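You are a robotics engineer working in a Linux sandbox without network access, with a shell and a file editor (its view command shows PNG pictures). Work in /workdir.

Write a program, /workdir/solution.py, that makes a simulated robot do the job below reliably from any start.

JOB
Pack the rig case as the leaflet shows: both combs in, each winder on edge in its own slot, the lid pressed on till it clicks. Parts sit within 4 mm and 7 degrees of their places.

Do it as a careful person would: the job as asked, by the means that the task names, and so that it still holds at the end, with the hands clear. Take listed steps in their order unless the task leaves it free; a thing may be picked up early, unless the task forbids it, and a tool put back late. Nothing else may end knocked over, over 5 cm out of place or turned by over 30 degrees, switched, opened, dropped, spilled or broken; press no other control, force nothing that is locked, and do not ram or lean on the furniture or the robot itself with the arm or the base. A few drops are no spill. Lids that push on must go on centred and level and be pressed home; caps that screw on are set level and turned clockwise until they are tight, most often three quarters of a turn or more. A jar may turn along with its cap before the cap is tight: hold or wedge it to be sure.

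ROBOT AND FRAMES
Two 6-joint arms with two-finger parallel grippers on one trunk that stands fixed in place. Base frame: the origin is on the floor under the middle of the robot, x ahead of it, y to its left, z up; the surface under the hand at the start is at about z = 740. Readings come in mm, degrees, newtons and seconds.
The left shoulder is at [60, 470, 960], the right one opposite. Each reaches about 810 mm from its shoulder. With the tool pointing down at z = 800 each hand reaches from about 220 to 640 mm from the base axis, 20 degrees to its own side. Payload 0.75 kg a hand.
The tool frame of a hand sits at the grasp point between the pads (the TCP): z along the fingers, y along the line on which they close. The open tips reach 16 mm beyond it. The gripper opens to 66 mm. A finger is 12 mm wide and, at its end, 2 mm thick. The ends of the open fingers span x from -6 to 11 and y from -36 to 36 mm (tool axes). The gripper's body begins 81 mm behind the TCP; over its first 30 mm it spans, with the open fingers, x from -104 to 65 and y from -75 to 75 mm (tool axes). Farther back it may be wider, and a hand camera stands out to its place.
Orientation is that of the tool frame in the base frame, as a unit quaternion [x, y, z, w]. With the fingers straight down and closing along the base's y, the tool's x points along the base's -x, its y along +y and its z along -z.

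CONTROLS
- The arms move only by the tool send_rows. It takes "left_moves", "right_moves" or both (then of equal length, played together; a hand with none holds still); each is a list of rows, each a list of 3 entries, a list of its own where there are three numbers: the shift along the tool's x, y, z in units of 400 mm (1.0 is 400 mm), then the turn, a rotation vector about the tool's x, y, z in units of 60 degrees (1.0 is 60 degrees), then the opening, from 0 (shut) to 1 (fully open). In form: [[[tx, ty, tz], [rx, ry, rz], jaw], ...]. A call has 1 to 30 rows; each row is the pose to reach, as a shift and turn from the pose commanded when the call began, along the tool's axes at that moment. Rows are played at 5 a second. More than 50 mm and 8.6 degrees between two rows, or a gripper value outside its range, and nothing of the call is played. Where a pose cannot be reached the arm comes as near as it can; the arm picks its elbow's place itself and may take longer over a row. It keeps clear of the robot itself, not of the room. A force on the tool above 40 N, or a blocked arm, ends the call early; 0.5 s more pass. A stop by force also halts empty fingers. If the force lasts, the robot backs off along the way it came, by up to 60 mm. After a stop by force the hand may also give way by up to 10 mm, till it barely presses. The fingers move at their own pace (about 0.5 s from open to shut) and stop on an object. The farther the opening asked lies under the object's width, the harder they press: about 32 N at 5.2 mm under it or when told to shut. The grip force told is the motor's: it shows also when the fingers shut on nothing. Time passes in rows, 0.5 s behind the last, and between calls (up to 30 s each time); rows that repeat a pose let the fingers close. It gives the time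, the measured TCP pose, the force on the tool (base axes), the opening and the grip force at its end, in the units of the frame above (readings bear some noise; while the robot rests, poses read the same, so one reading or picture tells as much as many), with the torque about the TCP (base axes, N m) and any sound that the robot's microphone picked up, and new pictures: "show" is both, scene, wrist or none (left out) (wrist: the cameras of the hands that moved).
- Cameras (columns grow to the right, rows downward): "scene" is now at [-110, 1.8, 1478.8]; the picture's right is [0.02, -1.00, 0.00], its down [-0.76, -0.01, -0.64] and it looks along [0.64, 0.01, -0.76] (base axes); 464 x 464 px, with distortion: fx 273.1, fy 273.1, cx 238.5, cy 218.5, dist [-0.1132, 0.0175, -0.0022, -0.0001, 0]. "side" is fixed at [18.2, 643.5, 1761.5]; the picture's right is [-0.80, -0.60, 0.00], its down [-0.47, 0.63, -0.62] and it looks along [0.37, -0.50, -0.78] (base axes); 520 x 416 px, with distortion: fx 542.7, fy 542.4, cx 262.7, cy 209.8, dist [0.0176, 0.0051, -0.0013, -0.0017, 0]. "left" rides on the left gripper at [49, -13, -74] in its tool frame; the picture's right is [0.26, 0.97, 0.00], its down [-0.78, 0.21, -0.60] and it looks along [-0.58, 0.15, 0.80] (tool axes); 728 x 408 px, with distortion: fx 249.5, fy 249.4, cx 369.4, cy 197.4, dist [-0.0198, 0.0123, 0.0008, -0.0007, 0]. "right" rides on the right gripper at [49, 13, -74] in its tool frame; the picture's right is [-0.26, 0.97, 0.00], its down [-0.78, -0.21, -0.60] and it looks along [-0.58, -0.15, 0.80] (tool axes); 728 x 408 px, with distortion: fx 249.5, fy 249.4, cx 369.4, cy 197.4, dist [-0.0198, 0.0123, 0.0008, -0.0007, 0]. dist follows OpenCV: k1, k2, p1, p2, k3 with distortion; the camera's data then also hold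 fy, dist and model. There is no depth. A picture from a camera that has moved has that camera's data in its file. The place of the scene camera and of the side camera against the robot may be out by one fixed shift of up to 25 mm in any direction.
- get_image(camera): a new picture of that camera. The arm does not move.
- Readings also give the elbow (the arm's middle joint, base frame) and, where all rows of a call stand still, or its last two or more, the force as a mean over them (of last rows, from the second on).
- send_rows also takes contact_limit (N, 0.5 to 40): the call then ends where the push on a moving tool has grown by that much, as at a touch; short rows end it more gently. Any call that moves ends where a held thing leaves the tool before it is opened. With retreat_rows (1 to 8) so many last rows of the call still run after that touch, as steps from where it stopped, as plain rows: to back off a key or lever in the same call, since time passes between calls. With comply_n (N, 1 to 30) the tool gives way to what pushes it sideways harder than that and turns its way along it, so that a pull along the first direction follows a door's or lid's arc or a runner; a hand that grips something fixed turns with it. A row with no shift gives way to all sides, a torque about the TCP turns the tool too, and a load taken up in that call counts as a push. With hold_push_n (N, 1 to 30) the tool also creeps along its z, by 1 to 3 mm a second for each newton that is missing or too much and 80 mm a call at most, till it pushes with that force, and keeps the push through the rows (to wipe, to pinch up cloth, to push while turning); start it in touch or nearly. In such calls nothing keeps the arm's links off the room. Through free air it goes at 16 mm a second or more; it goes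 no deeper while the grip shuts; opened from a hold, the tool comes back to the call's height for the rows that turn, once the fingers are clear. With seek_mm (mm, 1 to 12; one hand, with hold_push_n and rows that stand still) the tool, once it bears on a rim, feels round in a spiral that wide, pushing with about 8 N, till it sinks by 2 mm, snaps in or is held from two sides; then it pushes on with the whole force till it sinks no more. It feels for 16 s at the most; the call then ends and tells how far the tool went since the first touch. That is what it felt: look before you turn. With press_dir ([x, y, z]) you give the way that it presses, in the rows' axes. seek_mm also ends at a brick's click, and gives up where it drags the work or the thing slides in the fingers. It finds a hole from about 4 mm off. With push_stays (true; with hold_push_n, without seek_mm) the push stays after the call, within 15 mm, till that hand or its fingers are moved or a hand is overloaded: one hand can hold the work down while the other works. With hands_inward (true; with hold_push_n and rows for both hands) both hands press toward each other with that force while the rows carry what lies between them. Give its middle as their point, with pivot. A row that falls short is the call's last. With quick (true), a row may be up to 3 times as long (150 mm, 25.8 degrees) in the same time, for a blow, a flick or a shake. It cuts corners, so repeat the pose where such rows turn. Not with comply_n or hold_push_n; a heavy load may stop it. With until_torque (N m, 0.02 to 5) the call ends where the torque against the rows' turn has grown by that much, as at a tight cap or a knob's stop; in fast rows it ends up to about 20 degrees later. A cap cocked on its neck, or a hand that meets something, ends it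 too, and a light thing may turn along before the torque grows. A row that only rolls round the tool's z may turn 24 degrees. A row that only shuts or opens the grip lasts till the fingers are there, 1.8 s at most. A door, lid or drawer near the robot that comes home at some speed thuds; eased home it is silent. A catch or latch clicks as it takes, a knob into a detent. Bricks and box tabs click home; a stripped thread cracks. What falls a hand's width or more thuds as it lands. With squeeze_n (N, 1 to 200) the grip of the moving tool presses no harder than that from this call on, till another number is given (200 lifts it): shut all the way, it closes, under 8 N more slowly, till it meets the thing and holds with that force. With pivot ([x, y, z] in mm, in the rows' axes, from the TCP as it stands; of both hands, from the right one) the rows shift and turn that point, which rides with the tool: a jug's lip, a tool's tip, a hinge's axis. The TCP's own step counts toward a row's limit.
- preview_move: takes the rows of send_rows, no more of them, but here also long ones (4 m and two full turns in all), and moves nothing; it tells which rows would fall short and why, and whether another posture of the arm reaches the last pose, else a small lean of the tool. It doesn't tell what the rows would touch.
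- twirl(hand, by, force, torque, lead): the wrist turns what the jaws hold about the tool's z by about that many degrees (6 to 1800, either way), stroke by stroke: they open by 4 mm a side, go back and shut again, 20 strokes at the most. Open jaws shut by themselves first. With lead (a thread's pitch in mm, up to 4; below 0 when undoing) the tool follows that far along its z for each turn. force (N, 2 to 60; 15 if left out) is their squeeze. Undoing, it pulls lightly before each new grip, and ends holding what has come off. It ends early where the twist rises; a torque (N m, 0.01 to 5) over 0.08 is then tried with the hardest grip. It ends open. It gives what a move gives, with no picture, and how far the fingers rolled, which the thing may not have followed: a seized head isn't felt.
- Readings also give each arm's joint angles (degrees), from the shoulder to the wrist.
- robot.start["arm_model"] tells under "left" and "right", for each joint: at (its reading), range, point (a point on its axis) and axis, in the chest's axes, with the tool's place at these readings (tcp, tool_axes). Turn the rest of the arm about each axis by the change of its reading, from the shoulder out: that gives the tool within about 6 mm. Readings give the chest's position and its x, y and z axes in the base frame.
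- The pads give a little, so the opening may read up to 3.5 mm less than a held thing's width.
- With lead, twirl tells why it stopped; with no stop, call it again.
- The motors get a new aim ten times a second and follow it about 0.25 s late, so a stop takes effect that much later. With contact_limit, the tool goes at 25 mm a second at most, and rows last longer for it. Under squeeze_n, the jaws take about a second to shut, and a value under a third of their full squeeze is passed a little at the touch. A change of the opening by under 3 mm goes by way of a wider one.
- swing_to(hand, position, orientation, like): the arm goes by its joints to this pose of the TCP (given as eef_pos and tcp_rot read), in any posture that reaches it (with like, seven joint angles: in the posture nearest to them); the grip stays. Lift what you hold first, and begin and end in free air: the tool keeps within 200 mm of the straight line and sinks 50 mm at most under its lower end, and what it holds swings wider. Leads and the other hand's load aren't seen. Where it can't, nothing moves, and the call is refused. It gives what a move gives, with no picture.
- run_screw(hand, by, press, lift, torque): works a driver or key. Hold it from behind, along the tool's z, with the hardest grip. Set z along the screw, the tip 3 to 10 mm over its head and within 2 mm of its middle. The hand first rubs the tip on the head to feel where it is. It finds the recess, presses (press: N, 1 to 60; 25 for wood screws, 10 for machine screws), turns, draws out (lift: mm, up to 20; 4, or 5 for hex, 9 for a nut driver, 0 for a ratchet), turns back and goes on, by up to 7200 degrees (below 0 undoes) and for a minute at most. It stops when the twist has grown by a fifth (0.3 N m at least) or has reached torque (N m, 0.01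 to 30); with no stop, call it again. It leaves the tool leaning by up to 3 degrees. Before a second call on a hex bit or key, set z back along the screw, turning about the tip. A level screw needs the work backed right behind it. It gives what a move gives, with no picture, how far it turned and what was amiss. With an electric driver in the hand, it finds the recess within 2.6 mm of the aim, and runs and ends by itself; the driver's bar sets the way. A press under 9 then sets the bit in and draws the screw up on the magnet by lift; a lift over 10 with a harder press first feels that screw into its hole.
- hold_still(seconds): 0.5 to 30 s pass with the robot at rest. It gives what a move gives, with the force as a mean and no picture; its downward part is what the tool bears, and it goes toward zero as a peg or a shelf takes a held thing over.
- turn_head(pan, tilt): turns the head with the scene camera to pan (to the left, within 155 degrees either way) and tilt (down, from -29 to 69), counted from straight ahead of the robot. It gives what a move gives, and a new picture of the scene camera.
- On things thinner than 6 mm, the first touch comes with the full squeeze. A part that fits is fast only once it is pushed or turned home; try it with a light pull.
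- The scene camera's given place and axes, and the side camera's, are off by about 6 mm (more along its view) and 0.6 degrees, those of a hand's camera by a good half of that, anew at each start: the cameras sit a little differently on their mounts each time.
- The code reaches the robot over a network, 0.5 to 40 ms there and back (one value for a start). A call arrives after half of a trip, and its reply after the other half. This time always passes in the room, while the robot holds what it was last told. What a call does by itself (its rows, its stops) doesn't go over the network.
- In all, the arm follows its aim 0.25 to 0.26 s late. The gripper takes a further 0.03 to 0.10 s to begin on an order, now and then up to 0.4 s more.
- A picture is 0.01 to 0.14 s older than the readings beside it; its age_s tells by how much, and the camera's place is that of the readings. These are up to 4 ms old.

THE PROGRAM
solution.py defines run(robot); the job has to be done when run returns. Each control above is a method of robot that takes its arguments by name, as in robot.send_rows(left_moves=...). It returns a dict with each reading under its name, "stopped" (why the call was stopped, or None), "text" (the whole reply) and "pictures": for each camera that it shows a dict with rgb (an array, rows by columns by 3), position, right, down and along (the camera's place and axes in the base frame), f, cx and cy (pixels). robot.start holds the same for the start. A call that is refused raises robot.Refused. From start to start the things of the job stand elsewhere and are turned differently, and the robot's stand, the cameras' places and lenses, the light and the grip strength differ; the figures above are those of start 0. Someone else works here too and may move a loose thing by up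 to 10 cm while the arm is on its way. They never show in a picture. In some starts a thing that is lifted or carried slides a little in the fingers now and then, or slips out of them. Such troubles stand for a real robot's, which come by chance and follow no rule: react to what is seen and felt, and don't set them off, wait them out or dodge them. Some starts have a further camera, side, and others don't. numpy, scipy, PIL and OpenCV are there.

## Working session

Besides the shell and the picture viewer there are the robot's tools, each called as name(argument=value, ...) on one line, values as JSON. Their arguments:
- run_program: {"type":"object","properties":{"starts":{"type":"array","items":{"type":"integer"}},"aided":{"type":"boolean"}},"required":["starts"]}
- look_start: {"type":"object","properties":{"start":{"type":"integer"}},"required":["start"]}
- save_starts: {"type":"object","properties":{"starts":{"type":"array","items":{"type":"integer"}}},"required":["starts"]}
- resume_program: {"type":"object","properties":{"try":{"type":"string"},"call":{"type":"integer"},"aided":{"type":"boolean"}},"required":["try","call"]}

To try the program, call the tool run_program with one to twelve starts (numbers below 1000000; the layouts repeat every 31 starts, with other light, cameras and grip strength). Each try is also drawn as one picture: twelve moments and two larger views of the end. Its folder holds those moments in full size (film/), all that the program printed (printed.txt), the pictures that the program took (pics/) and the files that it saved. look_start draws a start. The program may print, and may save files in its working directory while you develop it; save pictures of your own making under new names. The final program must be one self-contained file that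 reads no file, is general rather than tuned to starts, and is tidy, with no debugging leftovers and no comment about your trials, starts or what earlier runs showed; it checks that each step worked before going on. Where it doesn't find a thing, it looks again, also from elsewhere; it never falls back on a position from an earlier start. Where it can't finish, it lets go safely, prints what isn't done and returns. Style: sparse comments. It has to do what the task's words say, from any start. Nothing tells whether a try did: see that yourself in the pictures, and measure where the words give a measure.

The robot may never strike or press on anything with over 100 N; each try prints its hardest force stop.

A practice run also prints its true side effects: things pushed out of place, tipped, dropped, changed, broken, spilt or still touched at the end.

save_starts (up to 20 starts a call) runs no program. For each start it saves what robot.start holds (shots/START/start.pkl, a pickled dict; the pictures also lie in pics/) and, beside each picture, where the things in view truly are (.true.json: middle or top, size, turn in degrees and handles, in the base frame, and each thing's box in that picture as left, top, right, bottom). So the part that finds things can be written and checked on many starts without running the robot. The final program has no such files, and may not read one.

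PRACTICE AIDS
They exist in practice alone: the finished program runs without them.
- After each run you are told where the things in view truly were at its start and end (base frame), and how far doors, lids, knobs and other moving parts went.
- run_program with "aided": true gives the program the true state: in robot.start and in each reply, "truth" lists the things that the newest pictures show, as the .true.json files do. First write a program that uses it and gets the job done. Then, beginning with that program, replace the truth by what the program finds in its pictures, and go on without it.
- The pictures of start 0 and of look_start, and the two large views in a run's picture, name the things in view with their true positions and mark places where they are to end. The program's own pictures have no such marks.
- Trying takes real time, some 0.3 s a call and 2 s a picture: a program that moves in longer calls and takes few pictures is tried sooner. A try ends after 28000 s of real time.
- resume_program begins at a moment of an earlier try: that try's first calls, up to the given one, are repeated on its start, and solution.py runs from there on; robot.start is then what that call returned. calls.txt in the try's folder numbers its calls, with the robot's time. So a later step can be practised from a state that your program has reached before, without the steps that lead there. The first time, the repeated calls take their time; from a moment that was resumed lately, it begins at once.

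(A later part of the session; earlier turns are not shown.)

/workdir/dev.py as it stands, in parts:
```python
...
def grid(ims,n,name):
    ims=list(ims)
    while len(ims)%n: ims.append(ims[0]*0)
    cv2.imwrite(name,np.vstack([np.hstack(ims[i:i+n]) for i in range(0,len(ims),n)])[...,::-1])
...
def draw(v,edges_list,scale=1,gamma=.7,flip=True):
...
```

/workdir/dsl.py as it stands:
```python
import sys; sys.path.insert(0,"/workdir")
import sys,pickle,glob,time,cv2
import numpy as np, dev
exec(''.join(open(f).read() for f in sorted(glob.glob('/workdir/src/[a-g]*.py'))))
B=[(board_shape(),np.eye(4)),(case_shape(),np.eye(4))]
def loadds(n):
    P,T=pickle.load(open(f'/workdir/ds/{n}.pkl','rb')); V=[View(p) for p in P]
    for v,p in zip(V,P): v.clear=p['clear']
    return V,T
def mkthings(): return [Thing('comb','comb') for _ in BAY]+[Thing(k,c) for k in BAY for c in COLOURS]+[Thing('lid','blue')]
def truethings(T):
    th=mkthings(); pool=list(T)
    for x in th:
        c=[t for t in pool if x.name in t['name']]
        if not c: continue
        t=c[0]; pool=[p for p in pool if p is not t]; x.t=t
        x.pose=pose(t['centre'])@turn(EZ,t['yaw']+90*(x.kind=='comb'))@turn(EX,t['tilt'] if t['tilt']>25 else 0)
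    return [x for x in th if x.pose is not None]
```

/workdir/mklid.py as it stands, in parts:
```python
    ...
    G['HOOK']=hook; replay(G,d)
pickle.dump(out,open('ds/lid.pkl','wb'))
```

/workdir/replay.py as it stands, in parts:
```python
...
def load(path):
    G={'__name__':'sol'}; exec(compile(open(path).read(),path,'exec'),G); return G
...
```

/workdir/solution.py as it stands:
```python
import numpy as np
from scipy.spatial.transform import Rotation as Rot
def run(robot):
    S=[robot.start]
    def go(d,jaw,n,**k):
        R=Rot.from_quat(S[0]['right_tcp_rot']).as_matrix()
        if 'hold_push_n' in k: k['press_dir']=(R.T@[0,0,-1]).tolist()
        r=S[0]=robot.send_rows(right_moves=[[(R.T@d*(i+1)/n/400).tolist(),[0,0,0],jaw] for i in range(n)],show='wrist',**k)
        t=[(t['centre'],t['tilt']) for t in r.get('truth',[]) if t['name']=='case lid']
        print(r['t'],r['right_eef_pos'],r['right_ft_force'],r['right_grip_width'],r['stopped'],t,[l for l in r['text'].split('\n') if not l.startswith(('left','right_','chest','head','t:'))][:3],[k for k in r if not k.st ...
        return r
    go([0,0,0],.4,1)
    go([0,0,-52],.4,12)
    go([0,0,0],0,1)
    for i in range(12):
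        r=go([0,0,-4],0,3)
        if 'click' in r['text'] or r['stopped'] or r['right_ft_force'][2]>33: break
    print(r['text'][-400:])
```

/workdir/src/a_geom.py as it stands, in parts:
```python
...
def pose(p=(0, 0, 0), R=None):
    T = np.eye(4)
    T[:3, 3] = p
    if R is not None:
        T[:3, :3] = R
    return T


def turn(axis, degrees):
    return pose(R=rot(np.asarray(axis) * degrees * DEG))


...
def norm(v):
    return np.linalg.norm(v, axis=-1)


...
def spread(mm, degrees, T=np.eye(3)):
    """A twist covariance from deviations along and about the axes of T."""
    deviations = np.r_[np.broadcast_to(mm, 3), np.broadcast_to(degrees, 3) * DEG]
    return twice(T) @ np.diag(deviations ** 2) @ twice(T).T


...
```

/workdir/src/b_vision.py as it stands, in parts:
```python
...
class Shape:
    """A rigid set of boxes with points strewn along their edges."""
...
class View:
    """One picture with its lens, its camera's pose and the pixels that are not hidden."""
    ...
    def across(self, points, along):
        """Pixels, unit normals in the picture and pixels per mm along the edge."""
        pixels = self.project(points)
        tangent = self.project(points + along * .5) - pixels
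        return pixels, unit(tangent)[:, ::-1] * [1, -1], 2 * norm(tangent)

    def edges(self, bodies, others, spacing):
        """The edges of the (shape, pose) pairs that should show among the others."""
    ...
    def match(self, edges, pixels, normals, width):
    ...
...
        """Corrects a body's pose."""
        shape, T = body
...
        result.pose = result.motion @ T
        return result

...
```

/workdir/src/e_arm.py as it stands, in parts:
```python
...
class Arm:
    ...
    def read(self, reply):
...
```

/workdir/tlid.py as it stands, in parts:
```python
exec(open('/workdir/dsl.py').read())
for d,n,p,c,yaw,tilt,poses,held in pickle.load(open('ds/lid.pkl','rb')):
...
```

```bash
cd /workdir && export OMP_NUM_THREADS=1 && cat > fitlid.py <<'E'
exec(open('/workdir/dsl.py').read())
def shape(p):
    top,L,W,t,hl,hw,hz,hb=p
    boxes=[box((s*hl,s*(hl-9)),(-4.5,4.5),(top,hb),'blue') for s in SIDES]+[box((-hl,hl),(-hw,hw),(hb,hz),'blue'),box((-L,L),(-W,W),(top-2,top),'pane')]
    for s in SIDES: boxes+=[box((-L,L),(s*W,s*(W-t)),(-25,top-.1),'pane'),box((s*L,s*(L-t)),(t-W,W-t),(-25,top-.1),'pane')]
    return Shape(boxes,1.)
D=[]
for d,n,p,c,yaw,tilt,poses,held in pickle.load(open('ds/lid.pkl','rb')):
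    if n in (305,309,256,260,197,201):
        v=View(p); v.clear=p['clear']; D.append([v,pose(c)@turn(EZ,yaw)])
def cost(p,upd=False):
    S=shape(p); tot=[]
    for x in D:
        v,T=x; f=v.track((S,T),B,spread([1,1,.01],[.01,.01,.5]),wide=upd)
        if upd: x[1]=f.pose
        e=v.edges([(S,f.pose)],B,3); px,nr,_=v.across(e.points,e.along); off,st,sh=v.match(e,px,nr,2.5)
        c=np.where(st>0,np.minimum(abs(off),2.5),2.5); h=norm(e.change[:,1:])>.3
        tot.append((c[h].mean(),c[~h].mean()))
    return np.mean(tot,0)
p=np.array([0,119.5,76.5,2,43.9,5.5,24.5,16.]); cost(p,True); print(cost(p))
for step in (1,1,.5,.25):
    cost(p,True); best=cost(p).sum()
    for i in range(8):
        for s in (-step,step):
            q=p.copy(); q[i]+=s*(.5 if i==5 else 1)
            if q[3]<.6: continue
            c=cost(q).sum()
            if c<best-.003: best,p=c,q; break
    print(p,cost(p),flush=True)
S=shape(p); dev.grid([dev.draw(v,[(v.edges([(S,T)],B,9).points,(255,0,0))],2,1)[20:816,300:1100] for v,T in (D[2],D[5])],2,'v/a.png')
E
python3 fitlid.py
```

```text
[0.62 0.99]
[ -1.  119.5  76.5   2.   43.9   5.5  24.5  16. ] [0.57 0.78]
[ -1.  119.5  76.5   2.   43.9   5.5  24.5  16. ] [0.59 0.77]
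[ -1.   120.    76.5    2.5   43.9    5.75  24.    16.  ] [0.5 0.7]
[ -1.   120.    76.5    2.5   43.9    5.75  24.    16.  ] [0.5 0.7]
```

View /workdir/v/a.png

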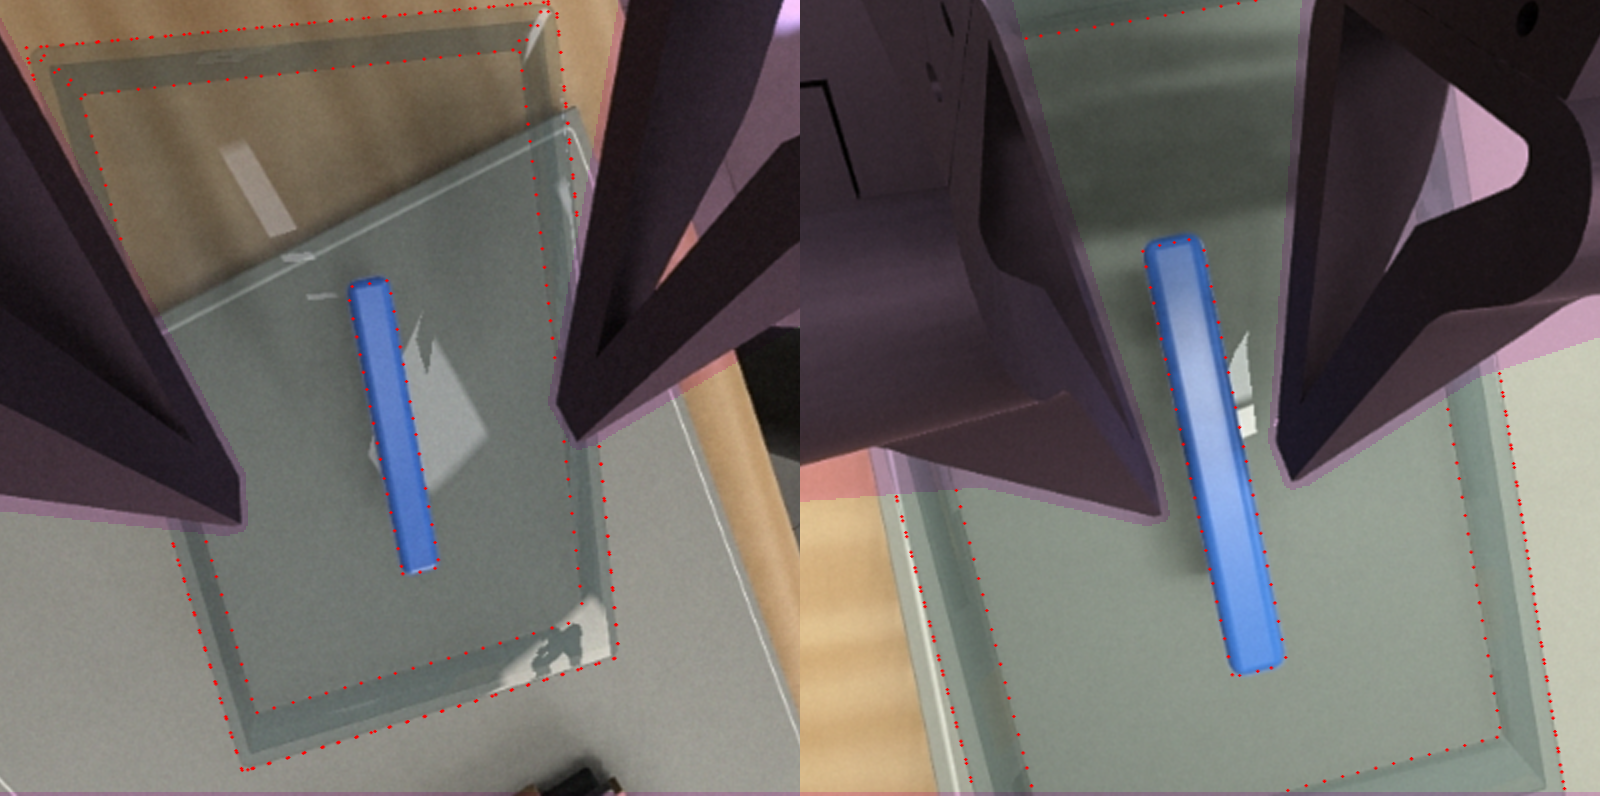

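```bash
cd /workdir && ls && wc -l src/*.py && cat mk.sh && cat src/a_geom.py src/b_vision.py
```

```text
G.json
__pycache__
aid.py
bun.py
bun2.py
dev.py
ds
dsl.py
ed.py
exp.py
fing.py
fitlid.py
fr.py
fr2.py
kerr.pkl
kerr.py
kerr2.py
lag.pkl
lagdata.py
lagfit.py
mk.sh
mkds.py
mklid.py
pics
plantest.py
probe_lib.py
rec.py
replay.py
runs
see.py
shots
solution.py
src
start0
tab.py
tab.txt
tb.py
tf.py
tl.py
tlid.py
v
  161 src/a_geom.py
  343 src/b_vision.py
   51 src/c_fingers.py
  140 src/d_kit.py
  170 src/e_arm.py
  178 src/f_cell.py
  225 src/g_find.py
  116 src/h_plan.py
  135 src/i_pack.py
   31 src/j_run.py
 1550 total
#!/bin/bash
# mk.sh [extra files] : dev build
cd /workdir; (echo "import os; os.environ['OMP_NUM_THREADS']=os.environ['OPENBLAS_NUM_THREADS']='1'"; cat src/*.py "$@" rec.py) > solution.py; python3 -m py_compile solution.py
import collections
import contextlib
import copy
import itertools

import cv2
import numpy as np
from scipy import ndimage, optimize
from scipy.spatial.transform import Rotation

DEG = np.pi / 180
EX, EY, EZ = np.eye(3)
SIDES = (-1, 1)


# ---------------------------------------------------------------- geometry

def rot(vector):
    return cv2.Rodrigues(np.asarray(vector, float))[0]


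def rotvec(R):
    return Rotation.from_matrix(R[:3, :3]).as_rotvec()


def pose(p=(0, 0, 0), R=None):
    T = np.eye(4)
    T[:3, 3] = p
    if R is not None:
        T[:3, :3] = R
    return T


def turn(axis, degrees):
    return pose(R=rot(np.asarray(axis) * degrees * DEG))


def inv(T):
    return pose(-T[:3, :3].T @ T[:3, 3], T[:3, :3].T)


def apply(T, points):
    if T.ndim > 2:
        return points @ np.swapaxes(T[..., :3, :3], -1, -2) + T[..., None, :3, 3]
    return np.asarray(points) @ T[:3, :3].T + T[:3, 3]


def shifted(T, offset):
    return pose(offset) @ T


def about(point, T):
    return pose(point) @ T @ pose(-np.asarray(point))


def nudged(T, twist):
    """T shifted by twist[:3] and turned about its own origin by twist[3:], in outer axes."""
    return pose(T[:3, 3] + twist[:3], rot(twist[3:]) @ T[:3, :3])


def gap(A, B):
    """The twist that nudges A onto B."""
    return np.r_[B[:3, 3] - A[:3, 3], rotvec(B[:3, :3] @ A[:3, :3].T)]


def norm(v):
    return np.linalg.norm(v, axis=-1)


def unit(v):
    return v / np.maximum(norm(v), 1e-9)[..., None]


def wrap(angle):
    return (angle + np.pi) % (2 * np.pi) - np.pi


def lattice(lo, hi, step=np.inf):
    """Points that fill a box, no farther apart than `step`; by default just its corners."""
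    counts = np.maximum(np.ceil((np.asarray(hi) - lo) / step), 1).astype(int) + 1
    return np.stack(np.meshgrid(*map(np.linspace, lo, hi, counts), indexing='ij'), -1).reshape(-1, len(lo))


def disc(radius):
    return cv2.getStructuringElement(cv2.MORPH_ELLIPSE, (2 * radius + 1,) * 2)


def lever(offset):
    """Maps a twist about one point to the same motion about a point `offset` away."""
    M = np.eye(6)
    M[:3, 3:] = np.cross(np.eye(3), offset).T
    return M


def twice(T):
    return np.kron(np.eye(2), T[:3, :3])


def spread(mm, degrees, T=np.eye(3)):
    """A twist covariance from deviations along and about the axes of T."""
    deviations = np.r_[np.broadcast_to(mm, 3), np.broadcast_to(degrees, 3) * DEG]
    return twice(T) @ np.diag(deviations ** 2) @ twice(T).T


class Kinematics:
    """A turret, shoulder and elbow with a spherical wrist; the turret angle counts to the left."""

    JOINTS = [0, 1, 3, 4, 5, 6]

    def __init__(self, model, chest):
        points = np.array(model['point'], float) + chest
        self.sign = np.ones(6)
        self.sign[[0, 3, 5]] = np.sign(model['axis'][0][2])
        self.limits = np.sort(np.array(model['range'])[self.JOINTS] * self.sign[:, None]) * DEG
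        self.shoulder = points[1]
        upper = points[3] - points[1]
        self.upper, self.fore = norm(upper), norm(points[5] - points[3])
        self.hand = norm(np.array(model['tcp']) + chest - points[5])
        heading = model['at'][0] * self.sign[0] * DEG
        outward = upper @ [np.cos(heading), np.sin(heading), 0]
        self.bend = np.arctan2(outward, upper[2]) - model['at'][1] * DEG

    def angles(self, reading):
        return np.array(reading)[self.JOINTS] * self.sign * DEG

    def chain(self, q):
        """The tool's pose, with a point on each joint's axis and the axes."""
        R0 = rot(EZ * q[0])
        elbow = self.shoulder + R0 @ rot(EY * (q[1] + self.bend)) @ EZ * self.upper
        R2 = R0 @ rot(EY * (q[1] + q[2]))
        wrist = elbow + R2[:, 2] * self.fore
        R3 = R2 @ rot(EZ * q[3])
        R = R3 @ rot(EY * q[4]) @ rot(EZ * q[5])
        points = np.array([self.shoulder, self.shoulder, elbow, wrist, wrist, wrist])
        axes = np.array([EZ, R0[:, 1], R0[:, 1], R2[:, 2], R3[:, 1], R[:, 2]])
        return pose(wrist + R[:, 2] * self.hand, R), points, axes

    def forward(self, q):
        return self.chain(q)[0]

    def jacobian(self, q):
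        T, points, axes = self.chain(q)
        return np.vstack([np.cross(axes, T[:3, 3] - points).T, axes.T])

    def inverse(self, T):
        """Joint angles for a pose or a stack of poses; NaN where the arm is too short."""
        R = T[..., :3, :3]
        w = T[..., :3, 3] - R[..., 2] * self.hand - self.shoulder
        a, b, d = self.upper, self.fore, norm(w)
        with np.errstate(invalid='ignore'):
            q0 = np.arctan2(w[..., 1], w[..., 0])
            slope = np.arccos(w[..., 2] / d)
            q1 = slope - np.arccos((a * a + d * d - b * b) / (2 * a * d)) - self.bend
            q12 = slope + np.arccos((b * b + d * d - a * a) / (2 * b * d))
        c0, s0, c, s = np.cos(q0), np.sin(q0), np.cos(q12), np.sin(q12)
        rows = [[c0 * c, s0 * c, -s], [-s0, c0, 0 * c], [c0 * s, s0 * s, c]]
        W = np.moveaxis(np.array(rows), (0, 1), (-2, -1)) @ R
        q3 = np.arctan2(W[..., 1, 2], W[..., 0, 2])
        q4 = np.arccos(np.clip(W[..., 2, 2], -1, 1))
        q5 = np.arctan2(W[..., 2, 1], -W[..., 2, 0])
        return np.stack([q0, q1, q12 - q1, q3, q4, q5], -1)


# ---------------------------------------------------------------- edge fitting

PAINTS = {
    'none': (90, 90, 90), 'table': (175, 140, 100), 'board': (118, 122, 118), 'line': (190, 192, 188),
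    'block': (175, 142, 95), 'case': (48, 49, 53), 'rib': (105, 107, 112), 'comb': (205, 205, 200),
    'mat': (84, 85, 89), 'pane': (62, 76, 76), 'paper': (210, 210, 210), 'red': (170, 38, 42), 'orange': (220, 112, 40),
    'yellow': (205, 172, 38), 'green': (48, 128, 58), 'blue': (34, 76, 168),
}
HUES = {'red': (8, 45, .35), 'orange': (48, 71, .52), 'yellow': (75, 108, .4),
        'green': (115, 190, .25), 'blue': (205, 260, .25)}
PAINT = {name: i for i, name in enumerate(PAINTS)}
OPPONENT = np.array([[1 / 3, 1, .5], [1 / 3, -1, .5], [1 / 3, 0, -1]], np.float32)
SIDE_SHADE = -0.45


def features(rgb):
    """Log brightness, red against green, yellow against blue."""
    return np.log(np.asarray(rgb, np.float32) + 12) @ OPPONENT


LOOKS = features(list(PAINTS.values()))


def colour_masks(looks):
    """Which pixels show each colour, given their features relative to grey."""
    hue, purity = np.arctan2(looks[..., 2], looks[..., 1]) / DEG % 360, norm(looks[..., 1:])
    return {colour: (hue > a) & (hue < b) & (purity > least) for colour, (a, b, least) in HUES.items()}


def box(x, y, z, paint):
    return [min(x), min(y), min(z), max(x), max(y), max(z), PAINT[paint]]


class Shape:
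    """A rigid set of boxes with points strewn along their edges."""

    def __init__(self, boxes, step=1.5):
        boxes = np.array(boxes, float)
        self.lo, self.hi, self.paint = boxes[:, :3], boxes[:, 3:6], boxes[:, 6].astype(int)
        self.extent, self.panes = np.array([self.lo.min(0), self.hi.max(0)]), self.paint == PAINT['pane']
        rows = []
        for i, size in enumerate(self.hi - self.lo):
            if self.paint[i] == PAINT['table']:
                continue
            for axis, a, b in itertools.product(range(3), (0, 1), (0, 1)):
                pitch = step if size[axis] < 300 else 2 * step
                n = int(round(size[axis] / pitch))
                part = np.tile(np.r_[np.roll([0., a, b], axis), axis, i, pitch, len(rows)], (n, 1))
                part[:, axis] = (np.arange(n) + .5) / max(n, 1)
                rows.append(part)
        rows = np.vstack(rows)
        fraction, owner = rows[:, :3], rows[:, 4].astype(int)
        self.points = self.lo[owner] + fraction * (self.hi - self.lo)[owner]
        self.along = np.eye(3)[rows[:, 3].astype(int)]
        self.faces = (2 * fraction - 1) * (1 - self.along)
        self.step, self.edge = rows[:, 5], rows[:, 6].astype(int)


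def slabs(origin, rays, lo, hi):
    step = 1 / np.where(abs(rays) < 1e-7, 1e-7, rays).astype(np.float32).T[:, :, None]
    a = (lo - origin).astype(np.float32).T[:, None] * step
    b = (hi - origin).astype(np.float32).T[:, None] * step
    enter = np.minimum(a, b)
    near, far = enter.max(0), np.maximum(a, b).min(0)
    return np.where((near <= far) & (far > 0), near, np.inf), enter


def cast(origin, rays, bodies):
    """What each ray meets first among (shape, pose) pairs: distance, paint, body, how far the face looks up."""
    depth, upward = np.full(len(rays), np.inf), np.ones(len(rays))
    paint, owner = np.zeros(len(rays), int), np.full(len(rays), -1)
    for k, (shape, T) in enumerate(bodies):
        o, d = apply(inv(T), origin), rays @ T[:3, :3]
        i = np.flatnonzero(slabs(o, d, shape.extent[:1], shape.extent[1:])[0][:, 0] < depth)
        if not len(i):
            continue
        near, enter = slabs(o, d[i], shape.lo, shape.hi)
        near[:, shape.panes] = np.inf
        rows, first = np.arange(len(i)), near.argmin(1)
        closer = near[rows, first] < depth[i]
        i, rows, first = i[closer], rows[closer], first[closer]
        depth[i], paint[i], owner[i] = near[rows, first], shape.paint[first], k
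        axis = enter[:, rows, first].argmax(0)
        upward[i] = -np.sign(d[i, axis]) * T[2, axis]
    return depth, paint, owner, upward


def panes_crossed(origin, rays, depth, bodies):
    count = np.zeros(len(rays))
    for shape, T in bodies:
        if shape.panes.any():
            near = slabs(apply(inv(T), origin), rays @ T[:3, :3], shape.lo[shape.panes], shape.hi[shape.panes])[0]
            count += (near < depth[:, None]).sum(1)
    return count


class Edges:
    """Model points with their edge direction and the change of colour expected across the edge."""

    def __init__(self, points, along, change, variance=1.5):
        self.points, self.along, self.change, self.variance = points, along, change, variance
        weight = change * [0.25, 1, 1]
        self.weight = (weight / np.maximum((weight * change).sum(1), 1e-6)[:, None]).astype(np.float32)

    def __len__(self):
        return len(self.points)

    def moved(self, T):
        return Edges(apply(T, self.points), self.along @ T[:3, :3].T, self.change, self.variance)


class Fit:
    def __init__(self, motion, cov, matched=0, shown=0):
        self.motion, self.cov, self.matched, self.shown = motion, cov, matched, shown
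        self.share = matched / max(shown, 1)
        self.info, self.pull = np.zeros((6, 6)), np.zeros(6)


class View:
    """One picture with its lens, its camera's pose and the pixels that are not hidden."""

    def __init__(self, picture, reach=480., spacing=4.):
        self.reach, self.spacing = reach, spacing
        self.rgb = np.asarray(picture['rgb'], np.float32)
        self.features = features(cv2.GaussianBlur(self.rgb, (0, 0), 0.7))
        self.focal = np.array([picture['f'], picture.get('fy', picture['f'])])
        self.centre = np.array([picture['cx'], picture['cy']])
        self.dist = np.array(picture.get('dist', np.zeros(5)), float)
        u, _, vt = np.linalg.svd(np.c_[picture['right'], picture['down'], picture['along']])
        self.pose = pose(picture['position'], u @ vt)
        self.clear = np.zeros(self.rgb.shape[:2], np.uint8)
        self.clear[2:-2, 2:-2] = 1
        looks = self.features[::4, ::4].reshape(-1, 3)
        dull = looks[(norm(looks[:, 1:]) < .22) & (looks[:, 0] > 4.4) & (looks[:, 0] < 5.45)]
        self.features[..., 1:] -= np.median(np.vstack([dull, np.zeros((200, 3))]), 0)[1:].astype(np.float32)

    def project(self, points):
        c = apply(inv(self.pose), points)
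        x, y = np.moveaxis(c[..., :2] / np.maximum(c[..., 2:], 1.), -1, 0)
        k1, k2, p1, p2, k3 = self.dist
        r = np.minimum(x * x + y * y, 4)
        gain = 1 + r * (k1 + r * (k2 + r * k3))
        a, b = np.clip(x, -2, 2), np.clip(y, -2, 2)
        bent = [x * gain + 2 * p1 * a * b + p2 * (r + 2 * a * a), y * gain + p1 * (r + 2 * b * b) + 2 * p2 * a * b]
        return np.stack(bent, -1) * self.focal + self.centre

    def rays(self, pixels):
        flat = (np.asarray(pixels, float).reshape(-1, 1, 2) - self.centre) / self.focal
        xy = cv2.undistortPoints(flat, np.eye(3), self.dist)[:, 0]
        return unit(np.c_[xy, np.ones(len(xy))]) @ self.pose[:3, :3].T

    def on_level(self, pixels, z):
        rays, eye = self.rays(pixels), self.pose[:3, 3]
        return eye + rays * ((z - eye[2]) / np.minimum(rays[:, 2], -1e-3))[:, None]

    def shows(self, pixels):
        h, w = self.clear.shape
        return self.clear[np.clip(pixels[..., 1] + .5, 0, h - 1).astype(int),
                          np.clip(pixels[..., 0] + .5, 0, w - 1).astype(int)] > 0

    def sees(self, points):
        return self.shows(self.project(points)) & ((points - self.pose[:3, 3]) @ self.pose[:3, 2] > 10)

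    def hide(self, corners, margin=2):
        """Masks the convex body with these corners."""
        depth = (corners - self.pose[:3, 3]) @ self.pose[:3, 2] - 4
        cuts = [corners[i] + (corners[j] - corners[i]) * depth[i] / (depth[i] - depth[j])
                for i in np.flatnonzero(depth > 0) for j in np.flatnonzero(depth <= 0)]
        if depth.max() > 0:
            hull = cv2.convexHull(np.round(self.project(np.vstack([corners[depth > 0]] + cuts))).astype(np.int32))
            cv2.fillConvexPoly(self.clear, hull, 0)
            cv2.polylines(self.clear, [hull], True, 0, 2 * margin + 1)

    def across(self, points, along):
        """Pixels, unit normals in the picture and pixels per mm along the edge."""
        pixels = self.project(points)
        tangent = self.project(points + along * .5) - pixels
        return pixels, unit(tangent)[:, ::-1] * [1, -1], 2 * norm(tangent)

    def edges(self, bodies, others, spacing):
        """The edges of the (shape, pose) pairs that should show among the others."""
        eye, found = self.pose[:3, 3], []
        for shape, T in bodies:
            toward, points = apply(inv(T), eye) - shape.points, apply(T, shape.points)
            i = ((shape.faces * toward).max(1) > 0) & (norm(toward) < self.reach) & self.sees(points)
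            points, along = points[i], shape.along[i] @ T[:3, :3].T
            pixels, normals, scale = self.across(points, along)
            keep = np.diff(np.cumsum(scale * shape.step[i]) // spacing, prepend=0) > 0
            edge = shape.edge[i][keep]
            found.append([a[keep] for a in (points, along, pixels, normals)] + [np.bincount(edge)[edge]])
        points, along, pixels, normals, in_line = (np.concatenate(a) for a in zip(*found))
        if not len(points):
            return Edges(points, along, points)
        rays = self.rays(np.vstack([pixels - .6 * normals, pixels + .6 * normals]))
        depth, paint, owner, upward = (a.reshape(2, -1) for a in cast(eye, rays, [*bodies, *others]))
        look = LOOKS[paint].astype(float)
        look[..., 0] += SIDE_SHADE * (1 - np.clip(upward, 0, 1)) * (paint != PAINT['case'])
        own, other = (panes_crossed(eye, rays, depth.ravel(), group).reshape(2, -1) for group in (bodies, others))
        look += (1 - .55 ** (own + other))[..., None] * (LOOKS[PAINT['pane']] - look)
        change = look[1] - look[0]
        off = depth - norm(points - eye)
        slack = 1.5 + .015 * norm(points - eye)
        solid = ((owner < len(bodies)) & (abs(off) < slack)).any(0) & (norm(change) > .25)
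        keep = (solid | (own[0] != own[1]) & (norm(change) > .09)) & (off.min(0) > -slack)
        return Edges(points[keep], along[keep], change[keep], 1 + .07 * in_line[keep])

    @staticmethod
    def strip(image, pixels, normals, offsets):
        at = (pixels[:, None] + offsets[..., None] * normals[:, None]).astype(np.float32)
        return cv2.remap(image, at, None, cv2.INTER_LINEAR, borderMode=cv2.BORDER_REPLICATE), at

    def responses(self, edges, pixels, normals, reach):
        """How much each place across each edge looks like that edge, 0 to 1."""
        strip, at = self.strip(self.features, pixels, normals, np.arange(-reach - 1.5, reach + 2)[None])
        step = strip[:, 3:] - strip[:, :-3]
        response = np.einsum('ntc,nc->nt', step, edges.weight)
        scale = np.array([.5, 1, 1], np.float32)
        agree = response * norm(edges.change * scale)[:, None] / (norm(step * scale) + .01)
        shown = self.shows(at)
        response = np.tanh(np.maximum(response - .06, 0) * 2.2) * np.clip(agree * 2 - .5, 0, 1)
        return response, shown[:, 3:] & shown[:, :-3]

    def sharpen(self, pixels, normals, offsets):
        """The steepest place of the colour step near each offset, to a fraction of a pixel."""
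        grid = np.arange(-3, 3.1, .5)
        strip = self.strip(self.rgb, pixels, normals, offsets[:, None] + grid)[0]
        slope = np.einsum('ntc,nc->nt', strip[:, 2:] - strip[:, :-2], strip[:, 9] - strip[:, 3])
        slope = np.maximum(slope - .45 * slope[:, 2:-2].max(1, keepdims=True), 1e-6)
        return offsets + slope @ grid[1:-1] / slope.sum(1)

    def linearise(self, edges, motion, pivot):
        points = apply(motion, edges.points)
        pixels, normals, _ = self.across(points, edges.along @ motion[:3, :3].T)
        shift = ((self.project(points + .1 * np.eye(3)[:, None]) - pixels) * normals).sum(-1).T * 10
        return pixels, normals, np.c_[shift, np.cross(points - apply(motion, pivot), shift)]

    def search(self, edges, pivot, cov):
        """The twist about the pivot that lays the most edges on their like; an annealed random search."""
        pixels, normals, J = self.linearise(edges, np.eye(4), pivot)
        root = np.linalg.cholesky(cov)
        _, sizes, axes = np.linalg.svd(J @ root / np.sqrt(len(J)), full_matrices=False)
        root = root @ axes.T
        A = (J @ root).T.astype(np.float32)
        reach = int(np.clip(3 * np.percentile(norm(A.T), 90), 6, 110))
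        response, shown = self.responses(edges, pixels, normals, reach)
        response = np.where(shown, response, 0).astype(np.float32)
        base = np.arange(len(J)) * (2 * reach + 1)
        random = np.random.default_rng(0)
        z = np.vstack([np.zeros(6), random.normal(size=(2000, 6)) * random.uniform(.4, 1.5, (2000, 1))])
        width = np.clip(.3 * sizes[1], 1.5, 9)
        while True:
            size = 2 * int(round(width * .75)) + 1
            soft = ndimage.uniform_filter1d(ndimage.maximum_filter1d(response, size), size)
            soft = np.where(shown, soft, np.maximum(soft, .25))
            soft[:, [0, -1]] = .1
            at = np.clip(z.astype(np.float32) @ A + (reach + .5), 0, 2 * reach).astype(np.int32)
            score = soft.ravel()[at + base].mean(1) - (z * z).sum(1) * max(.003, .5 / len(J))
            best = z[np.argsort(-score)[:30]]
            if width <= 1.5:
                return root @ best[0]
            jitter = random.normal(size=(750, 6)) * np.minimum(.5, .45 * width / np.maximum(sizes, 1e-6))
            z = np.vstack([best, np.repeat(best, 25, 0) + jitter])
            width *= .7

    def match(self, edges, pixels, normals, width):
        reach = int(2 * width + 1)
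        response, shown = self.responses(edges, pixels, normals, reach)
        grid = np.arange(-reach, reach + 1)
        peaks = response * shown * (response >= ndimage.maximum_filter1d(response, 3))
        peaks[:, [0, -1]] = 0
        k = (peaks * np.exp(-.5 * (grid / (1.3 * width)) ** 2)).argmax(1)
        strength = peaks[np.arange(len(k)), k]
        return self.sharpen(pixels, normals, grid[k]), np.where(strength > .15, strength, 0), shown[:, reach]

    def fit(self, edges_at, pivot, cov, wide=True):
        """The rigid motion of a model, with prior `cov` about `pivot`, that matches the picture.

        edges_at(motion) gives the model's visible edges after such a motion."""
        twist, prior = np.zeros(6), np.linalg.inv(cov)

        def motion():
            return nudged(pose(pivot), twist) @ pose(-pivot)

        if wide:
            edges = edges_at(motion())
            if len(edges) >= 8:
                twist = self.search(edges, pivot, cov)
        for widths in ((5, 3), (2, 1.4, 1.2)) if wide else ((2.5, 1.6, 1.2),):
            edges, start = edges_at(motion()), motion()
            if len(edges) < 8:
                return Fit(np.eye(4), cov)
            for width in widths:
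                pixels, normals, J = self.linearise(edges, motion() @ inv(start), apply(start, pivot))
                offset, strength, shown = self.match(edges, pixels, normals, width)
                step = np.zeros(6)
                for _ in range(4):
                    weight = strength / (1 + ((offset - J @ step) / (.7 * width)) ** 2) ** 2 / edges.variance
                    info = J.T @ (J * weight[:, None])
                    step = np.linalg.solve(info + prior, J.T @ (weight * offset) - prior @ twist)
                twist = np.r_[twist[:3] + step[:3], rotvec(rot(step[3:]) @ rot(twist[3:]))]
        good = (strength > 0) & (abs(offset - J @ step) < 1.3)
        result = Fit(motion(), np.linalg.inv(info + prior), good.sum(), (shown | good).sum())
        result.info, result.pull = info, (info + prior) @ twist
        result.edges, result.good = edges, good
        return result

    def locate(self, bodies, others, cov, wide=True):
        """Corrects the camera's pose against bodies that stand still."""
        guess = self.pose

        def edges_at(motion):
            self.pose = inv(motion) @ guess
            edges = self.edges(bodies, others, 1.75 * self.spacing)
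            self.pose = guess
            return edges.moved(motion)

        result = self.fit(edges_at, guess[:3, 3], cov, wide)
        result.pose = inv(result.motion) @ guess
        return result

    def track(self, body, others, cov, wide=True):
        """Corrects a body's pose."""
        shape, T = body
        result = self.fit(lambda motion: self.edges([(shape, motion @ T)], others, self.spacing), T[:3, 3], cov, wide)
        result.pose = result.motion @ T
        return result

    def slide(self, thing, T, others):
        """How far along its length a coloured bar lies from T, and the length in mm that still does not agree."""
        lo, hi, eye = thing.patch[0], thing.patch[-1], self.pose[:3, 3]
        origin, marks = apply(inv(T), eye), np.arange(-hi[0] - 30, hi[0] + 30)
        points = apply(T, np.outer(marks, EX) + np.clip(origin, lo + 3.5, hi - 3.5) * [0, 1, 1])
        rays, pixels = unit(points - eye), self.project(points)
        depth, paint, _, _ = cast(eye, rays, others)
        telling = self.sees(points) & (depth > norm(points - eye)) & (paint != PAINT[thing.colour])
        looks = cv2.remap(self.features, pixels[None].astype(np.float32), None, cv2.INTER_LINEAR)[0]
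        offsets = np.outer(np.arange(-30, 30.1, .5), EX)
        covered = np.isfinite(slabs(origin, rays @ T[:3, :3], lo + offsets, hi + offsets)[0])
        wrong = (covered != colour_masks(looks)[thing.colour][:, None])[telling].sum(0)
        best = np.argmin(wrong + .3 * norm(offsets))
        return offsets[best], wrong[best]
```

```bash
cd /workdir && cat src/c_fingers.py src/d_kit.py
```

```text
# ---------------------------------------------------------------- the gripper

TIP = np.array([3., 0, 15.6])
PAD = TIP - 5 * EZ
WIDE = 66.
DOWN = turn(EY, 180)
HOUSINGS = [((-38, 38), (-75, 75), (-110, -81)), ((-34, 34), (-34, 34), (-235, -110)),
            ((-110, -34), (-24, 24), (-155, -108)), ((38, 57), (-24, 24), (-90, -69)),
            ((57, 66), (-24, 24), (-92, -81))]


def finger_edges(width):
    """The outline of both fingers as their own camera sees it, in the tool's frame."""
    points, along, change = [], [], []
    back, front = np.array([-1.75, width / 2 - .06, 15.55]), np.array([7.86, width / 2 - .06, 15.5])
    inner, outer, thick = np.array([-.356, .098, -1]), np.array([.206, .421, -1]), 2.7 * EY
    for side in SIDES:
        for a, b, n in ((back + 55 * inner, back + 3 * inner, 30),
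                        (.85 * back + .15 * front, .15 * back + .85 * front, 8),
                        (front + thick + 2 * outer, front + thick + 26 * outer, 20)):
            points.append(np.linspace(a, b, n) * [1, side, 1])
            along.append(np.tile(unit(b - a) * [1, side, 1], (n, 1)))
            change.append(np.tile(side * EX, (n, 1)))
    return Edges(np.vstack(points), np.vstack(along), np.vstack(change))


def finger_hulls(width):
    """Convex pieces that cover the fingers; each row is a level z with its x and y spans."""
    blade = [(15.8, -2, 8.2, 0, 2.9), (-55, -27, 23, 6.5, 32.5)]
    knuckle = [(-22, 0, 16, 3.5, 18), (-42, 0, 26, 5.5, 26), (-55, 0, 27, 6, 29), (-80, -29, 22, 5, 34)]
    return [np.array([(x, side * (width / 2 + y), z) for z, *s in piece for x in s[:2] for y in s[2:]])
            for piece in (blade, knuckle) for side in SIDES]


def finger_points(width):
    shares = np.array([0, .07, .14, .22, .32, .45, .6, .8, 1])[:, None, None]
    return np.vstack([(hull[:4] + shares * (hull[4:] - hull[:4])).reshape(-1, 3) for hull in finger_hulls(width)[:2]])


HOUSING_POINTS = np.vstack([lattice(*np.transpose(spans), (25, 25, 200)) for spans in HOUSINGS])


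def hand_distance(points, width):
    """How far points in the tool's frame lie from the hand; the housings count as 10 mm larger."""
    fingers = finger_points(width).reshape(2, -1, 4, 3)
    slices = np.concatenate([fingers[:, :-1:2], fingers[:, 2::2]], 2).reshape(-1, 8, 3)
    lo = np.vstack([slices.min(1), np.array(HOUSINGS)[..., 0] - 10])
    hi = np.vstack([slices.max(1), np.array(HOUSINGS)[..., 1] + 10])
    return np.min([norm(points - np.clip(points, a, b)) for a, b in zip(lo, hi)], 0)


# ---------------------------------------------------------------- the kit

COLOURS = ('red', 'orange', 'yellow', 'green', 'blue')
TABLE_HEIGHT = 740.
BOARD_THICKNESS = 12.
BAY = {'long': 45.65, 'short': -68.85}
SLOT_PITCH = 26.
CASE_FLOOR, CASE_FLANGE, CASE_RIM = 4., 18., 24.
COMB_BASE = 3.
SHEET = pose(4 * EZ) @ turn(EY, 29)
STRIPES = {'long': (-134, -61), 'short': (-187, -143)}
FIRST_STRIPE, STRIPE_PITCH = 35., 15.4


def board_shape():
    """The board with its racks and stops; its origin lies under the middle of the case."""
    boxes = [box((-240, 700), (-650, 750), (-40, -BOARD_THICKNESS), 'table'),
             box((-185, 135), (-390, 390), (-.4, 0), 'board'),
             box((-184.9, 134.9), (-389.9, 389.9), (-BOARD_THICKNESS, -.4), 'block')]
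    for s in SIDES:
        boxes += [box((-25 + s * 155.3, -25 + s * 154.1), (-385.3, 385.3), (-.1, .02), 'line'),
                  box((-180.3, 130.3), (s * 385.3, s * 384.1), (-.1, .02), 'line'),
                  box((-44.8, 44.8), (s * 116.6, s * 124.5), (0, 7.7), 'block')]
        boxes += [box((s * 73.5, s * 81.4), (y - 19.9, y + 19.9), (0, 7.7), 'block') for y in (-80, 80)]
        boxes += [box((x + 46 * k + s * 6.2, x + 46 * k + s * 13.7), (y - 21.8, y + 21.8), (0, 7.7), 'block')
                  for k in range(5) for x, y in ((-125, 312.5), (-91, 190.2))]
    return Shape(boxes)


def case_shape():
    boxes = [box((-70, 70), (-113, 113), (0, CASE_FLOOR), 'mat'), box((-71, 71), (-25, -22), (0, 20), 'case')]
    for s in SIDES:
        boxes += [box((s * 72.3, s * 70), (-115.2, 115.2), (0, CASE_RIM), 'case'),
                  box((-72.3, 72.3), (s * 115.2, s * 113), (0, CASE_RIM), 'case'),
                  box((s * 76.45, s * 71), (-119.5, 119.5), (15, 17.7), 'case'),
                  box((-76.45, 76.45), (s * 119.5, s * 114), (15, 17.7), 'case')]
        boxes += [box((s * 70, s * 64.05), (y + t * 15.5, y + t * 18.5), (1, 15.9), 'rib')
                  for t in SIDES for y in BAY.values()]
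    return Shape(boxes)


def winder_shape(half, colour):
    rails = [box((-half, half), (-4.45, 4.45), (s * 15, s * 6.8), colour) for s in SIDES]
    return Shape(rails + [box((3.3 - half, half - 3.3), (-4.45, 4.45), (-6.8, 6.8), colour)], 1.)


def comb_shape():
    ends = [-69.4] + [k * SLOT_PITCH + s * 5.55 for k in range(-2, 3) for s in SIDES] + [69.4]
    teeth = [box(ends[i:i + 2], (-14.85, 14.85), (-5.6, 8.2), 'comb') for i in range(0, 12, 2)]
    return Shape(teeth + [box((-69.4, 69.4), (-14.85, 14.85), (-8.5, -5.6), 'comb')], 1.)


def lid_shape():
    posts = [box((s * 43.9, s * 34.7), (-4.5, 4.5), (1, 16), 'blue') for s in SIDES]
    boxes = posts + [box((-43.9, 43.9), (-5.3, 5.3), (16, 25), 'blue'), box((-119.5, 119.5), (-76.5, 76.5), (-1, 1), 'pane')]
    for s in SIDES:
        boxes += [box((-119.5, 119.5), (s * 76.5, s * 74.5), (-25, .9), 'pane'),
                  box((s * 119.5, s * 117.5), (-74.5, 74.5), (-25, .9), 'pane')]
    return Shape(boxes, 1.)


def leaflet_shape():
    """Steps that cover the leaning leaflet; the origin is the middle of its foot."""
    return Shape([box((12 * k, 200), (-212, 212), (0, 24 * (k + 1)), 'paper') for k in range(11)], 50.)


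class Thing:
    """A loose part: x runs along it, z is up when it stands as it is packed."""

    def __init__(self, kind, colour):
        self.kind, self.colour = kind, colour
        self.winder = kind in BAY
        self.name = f'{kind} {colour} winder' if self.winder else kind
        if self.winder:
            self.shape = winder_shape(64.64 if kind == 'long' else 41.2, colour)
        else:
            self.shape = {'comb': comb_shape, 'lid': lid_shape, 'case': case_shape}[kind]()
        self.half = self.shape.extent[1]
        self.handle = self.shape.hi[2] if kind == 'lid' else self.half
        self.hull = lattice(*self.shape.extent, (8, 12, 50))
        painted = self.shape.paint == PAINT[colour]
        self.patch = lattice(self.shape.lo[painted].min(0), self.shape.hi[painted].max(0))
        self.pose = self.base = self.seat = None
        self.packed = False

    @property
    def body(self):
        return self.shape, self.pose

    @property
    def home(self):
        return self.base.pose @ self.seat

    @property
    def foot(self):
        return apply(self.pose, -self.half[2] * np.sign(self.pose[2, 2]) * EZ)

    def face(self, up=EZ):
        """Which long face looks most toward `up`, in quarter turns about x from the top."""
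        return int(np.argmax([(self.pose @ turn(EX, 90 * k))[:3, 2] @ up for k in range(4)]))

    def likes(self, T):
        """The poses in which the part looks as it does at T."""
        turns = [np.eye(4), turn(EZ, 180)] + [turn(EX, 180), turn(EY, 180)] * self.winder
        return T @ np.array(turns)

    def nearest(self, T):
        return max(self.likes(T), key=lambda like: np.trace(like[:3, :3].T @ self.pose[:3, :3]))


class Terrain:
    """A height map of bodies, one cell a millimetre."""

    CORNER, CELLS = np.array([-320, -620]), np.array([760, 1240])

    def __init__(self, bodies):
        heights = np.full(self.CELLS, -BOARD_THICKNESS, np.float32)
        boxes = [apply(T, lattice(lo, hi)) for shape, T in bodies for lo, hi in zip(shape.lo, shape.hi)]
        for corners in sorted(boxes, key=lambda c: c[:, 2].max()):
            hull = cv2.convexHull(np.round(corners[:, :2] - self.CORNER)[:, ::-1].astype(np.int32))
            cv2.fillConvexPoly(heights, hull, corners[:, 2].max())
        self.maps = {0: heights}

    def height(self, points, radius=0):
        if radius not in self.maps:
            self.maps[radius] = cv2.dilate(self.maps[0], disc(radius))
        cells = np.clip(points[..., :2] - self.CORNER + .5, 0, self.CELLS - 1).astype(int)
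        return self.maps[radius][cells[..., 0], cells[..., 1]]

    def depth(self, points, radius, above=0.):
        """How deep the points reach into the terrain, were it wider by `radius` and higher by `above`."""
        return np.maximum((self.height(points, radius) + above - points[..., 2]).max(-1), 0)

    def crowding(self, tools, width):
        """A cost for each tool pose that grows as the hand comes close to things."""
        fingers, housing = apply(tools, finger_points(width)), apply(tools, HOUSING_POINTS)
        return (4 * self.depth(fingers, 1) + .3 * np.minimum(self.depth(fingers, 4), 8)
                + 4 * self.depth(housing, 8, 6) + .15 * np.minimum(self.depth(housing, 16, 16), 20))
```

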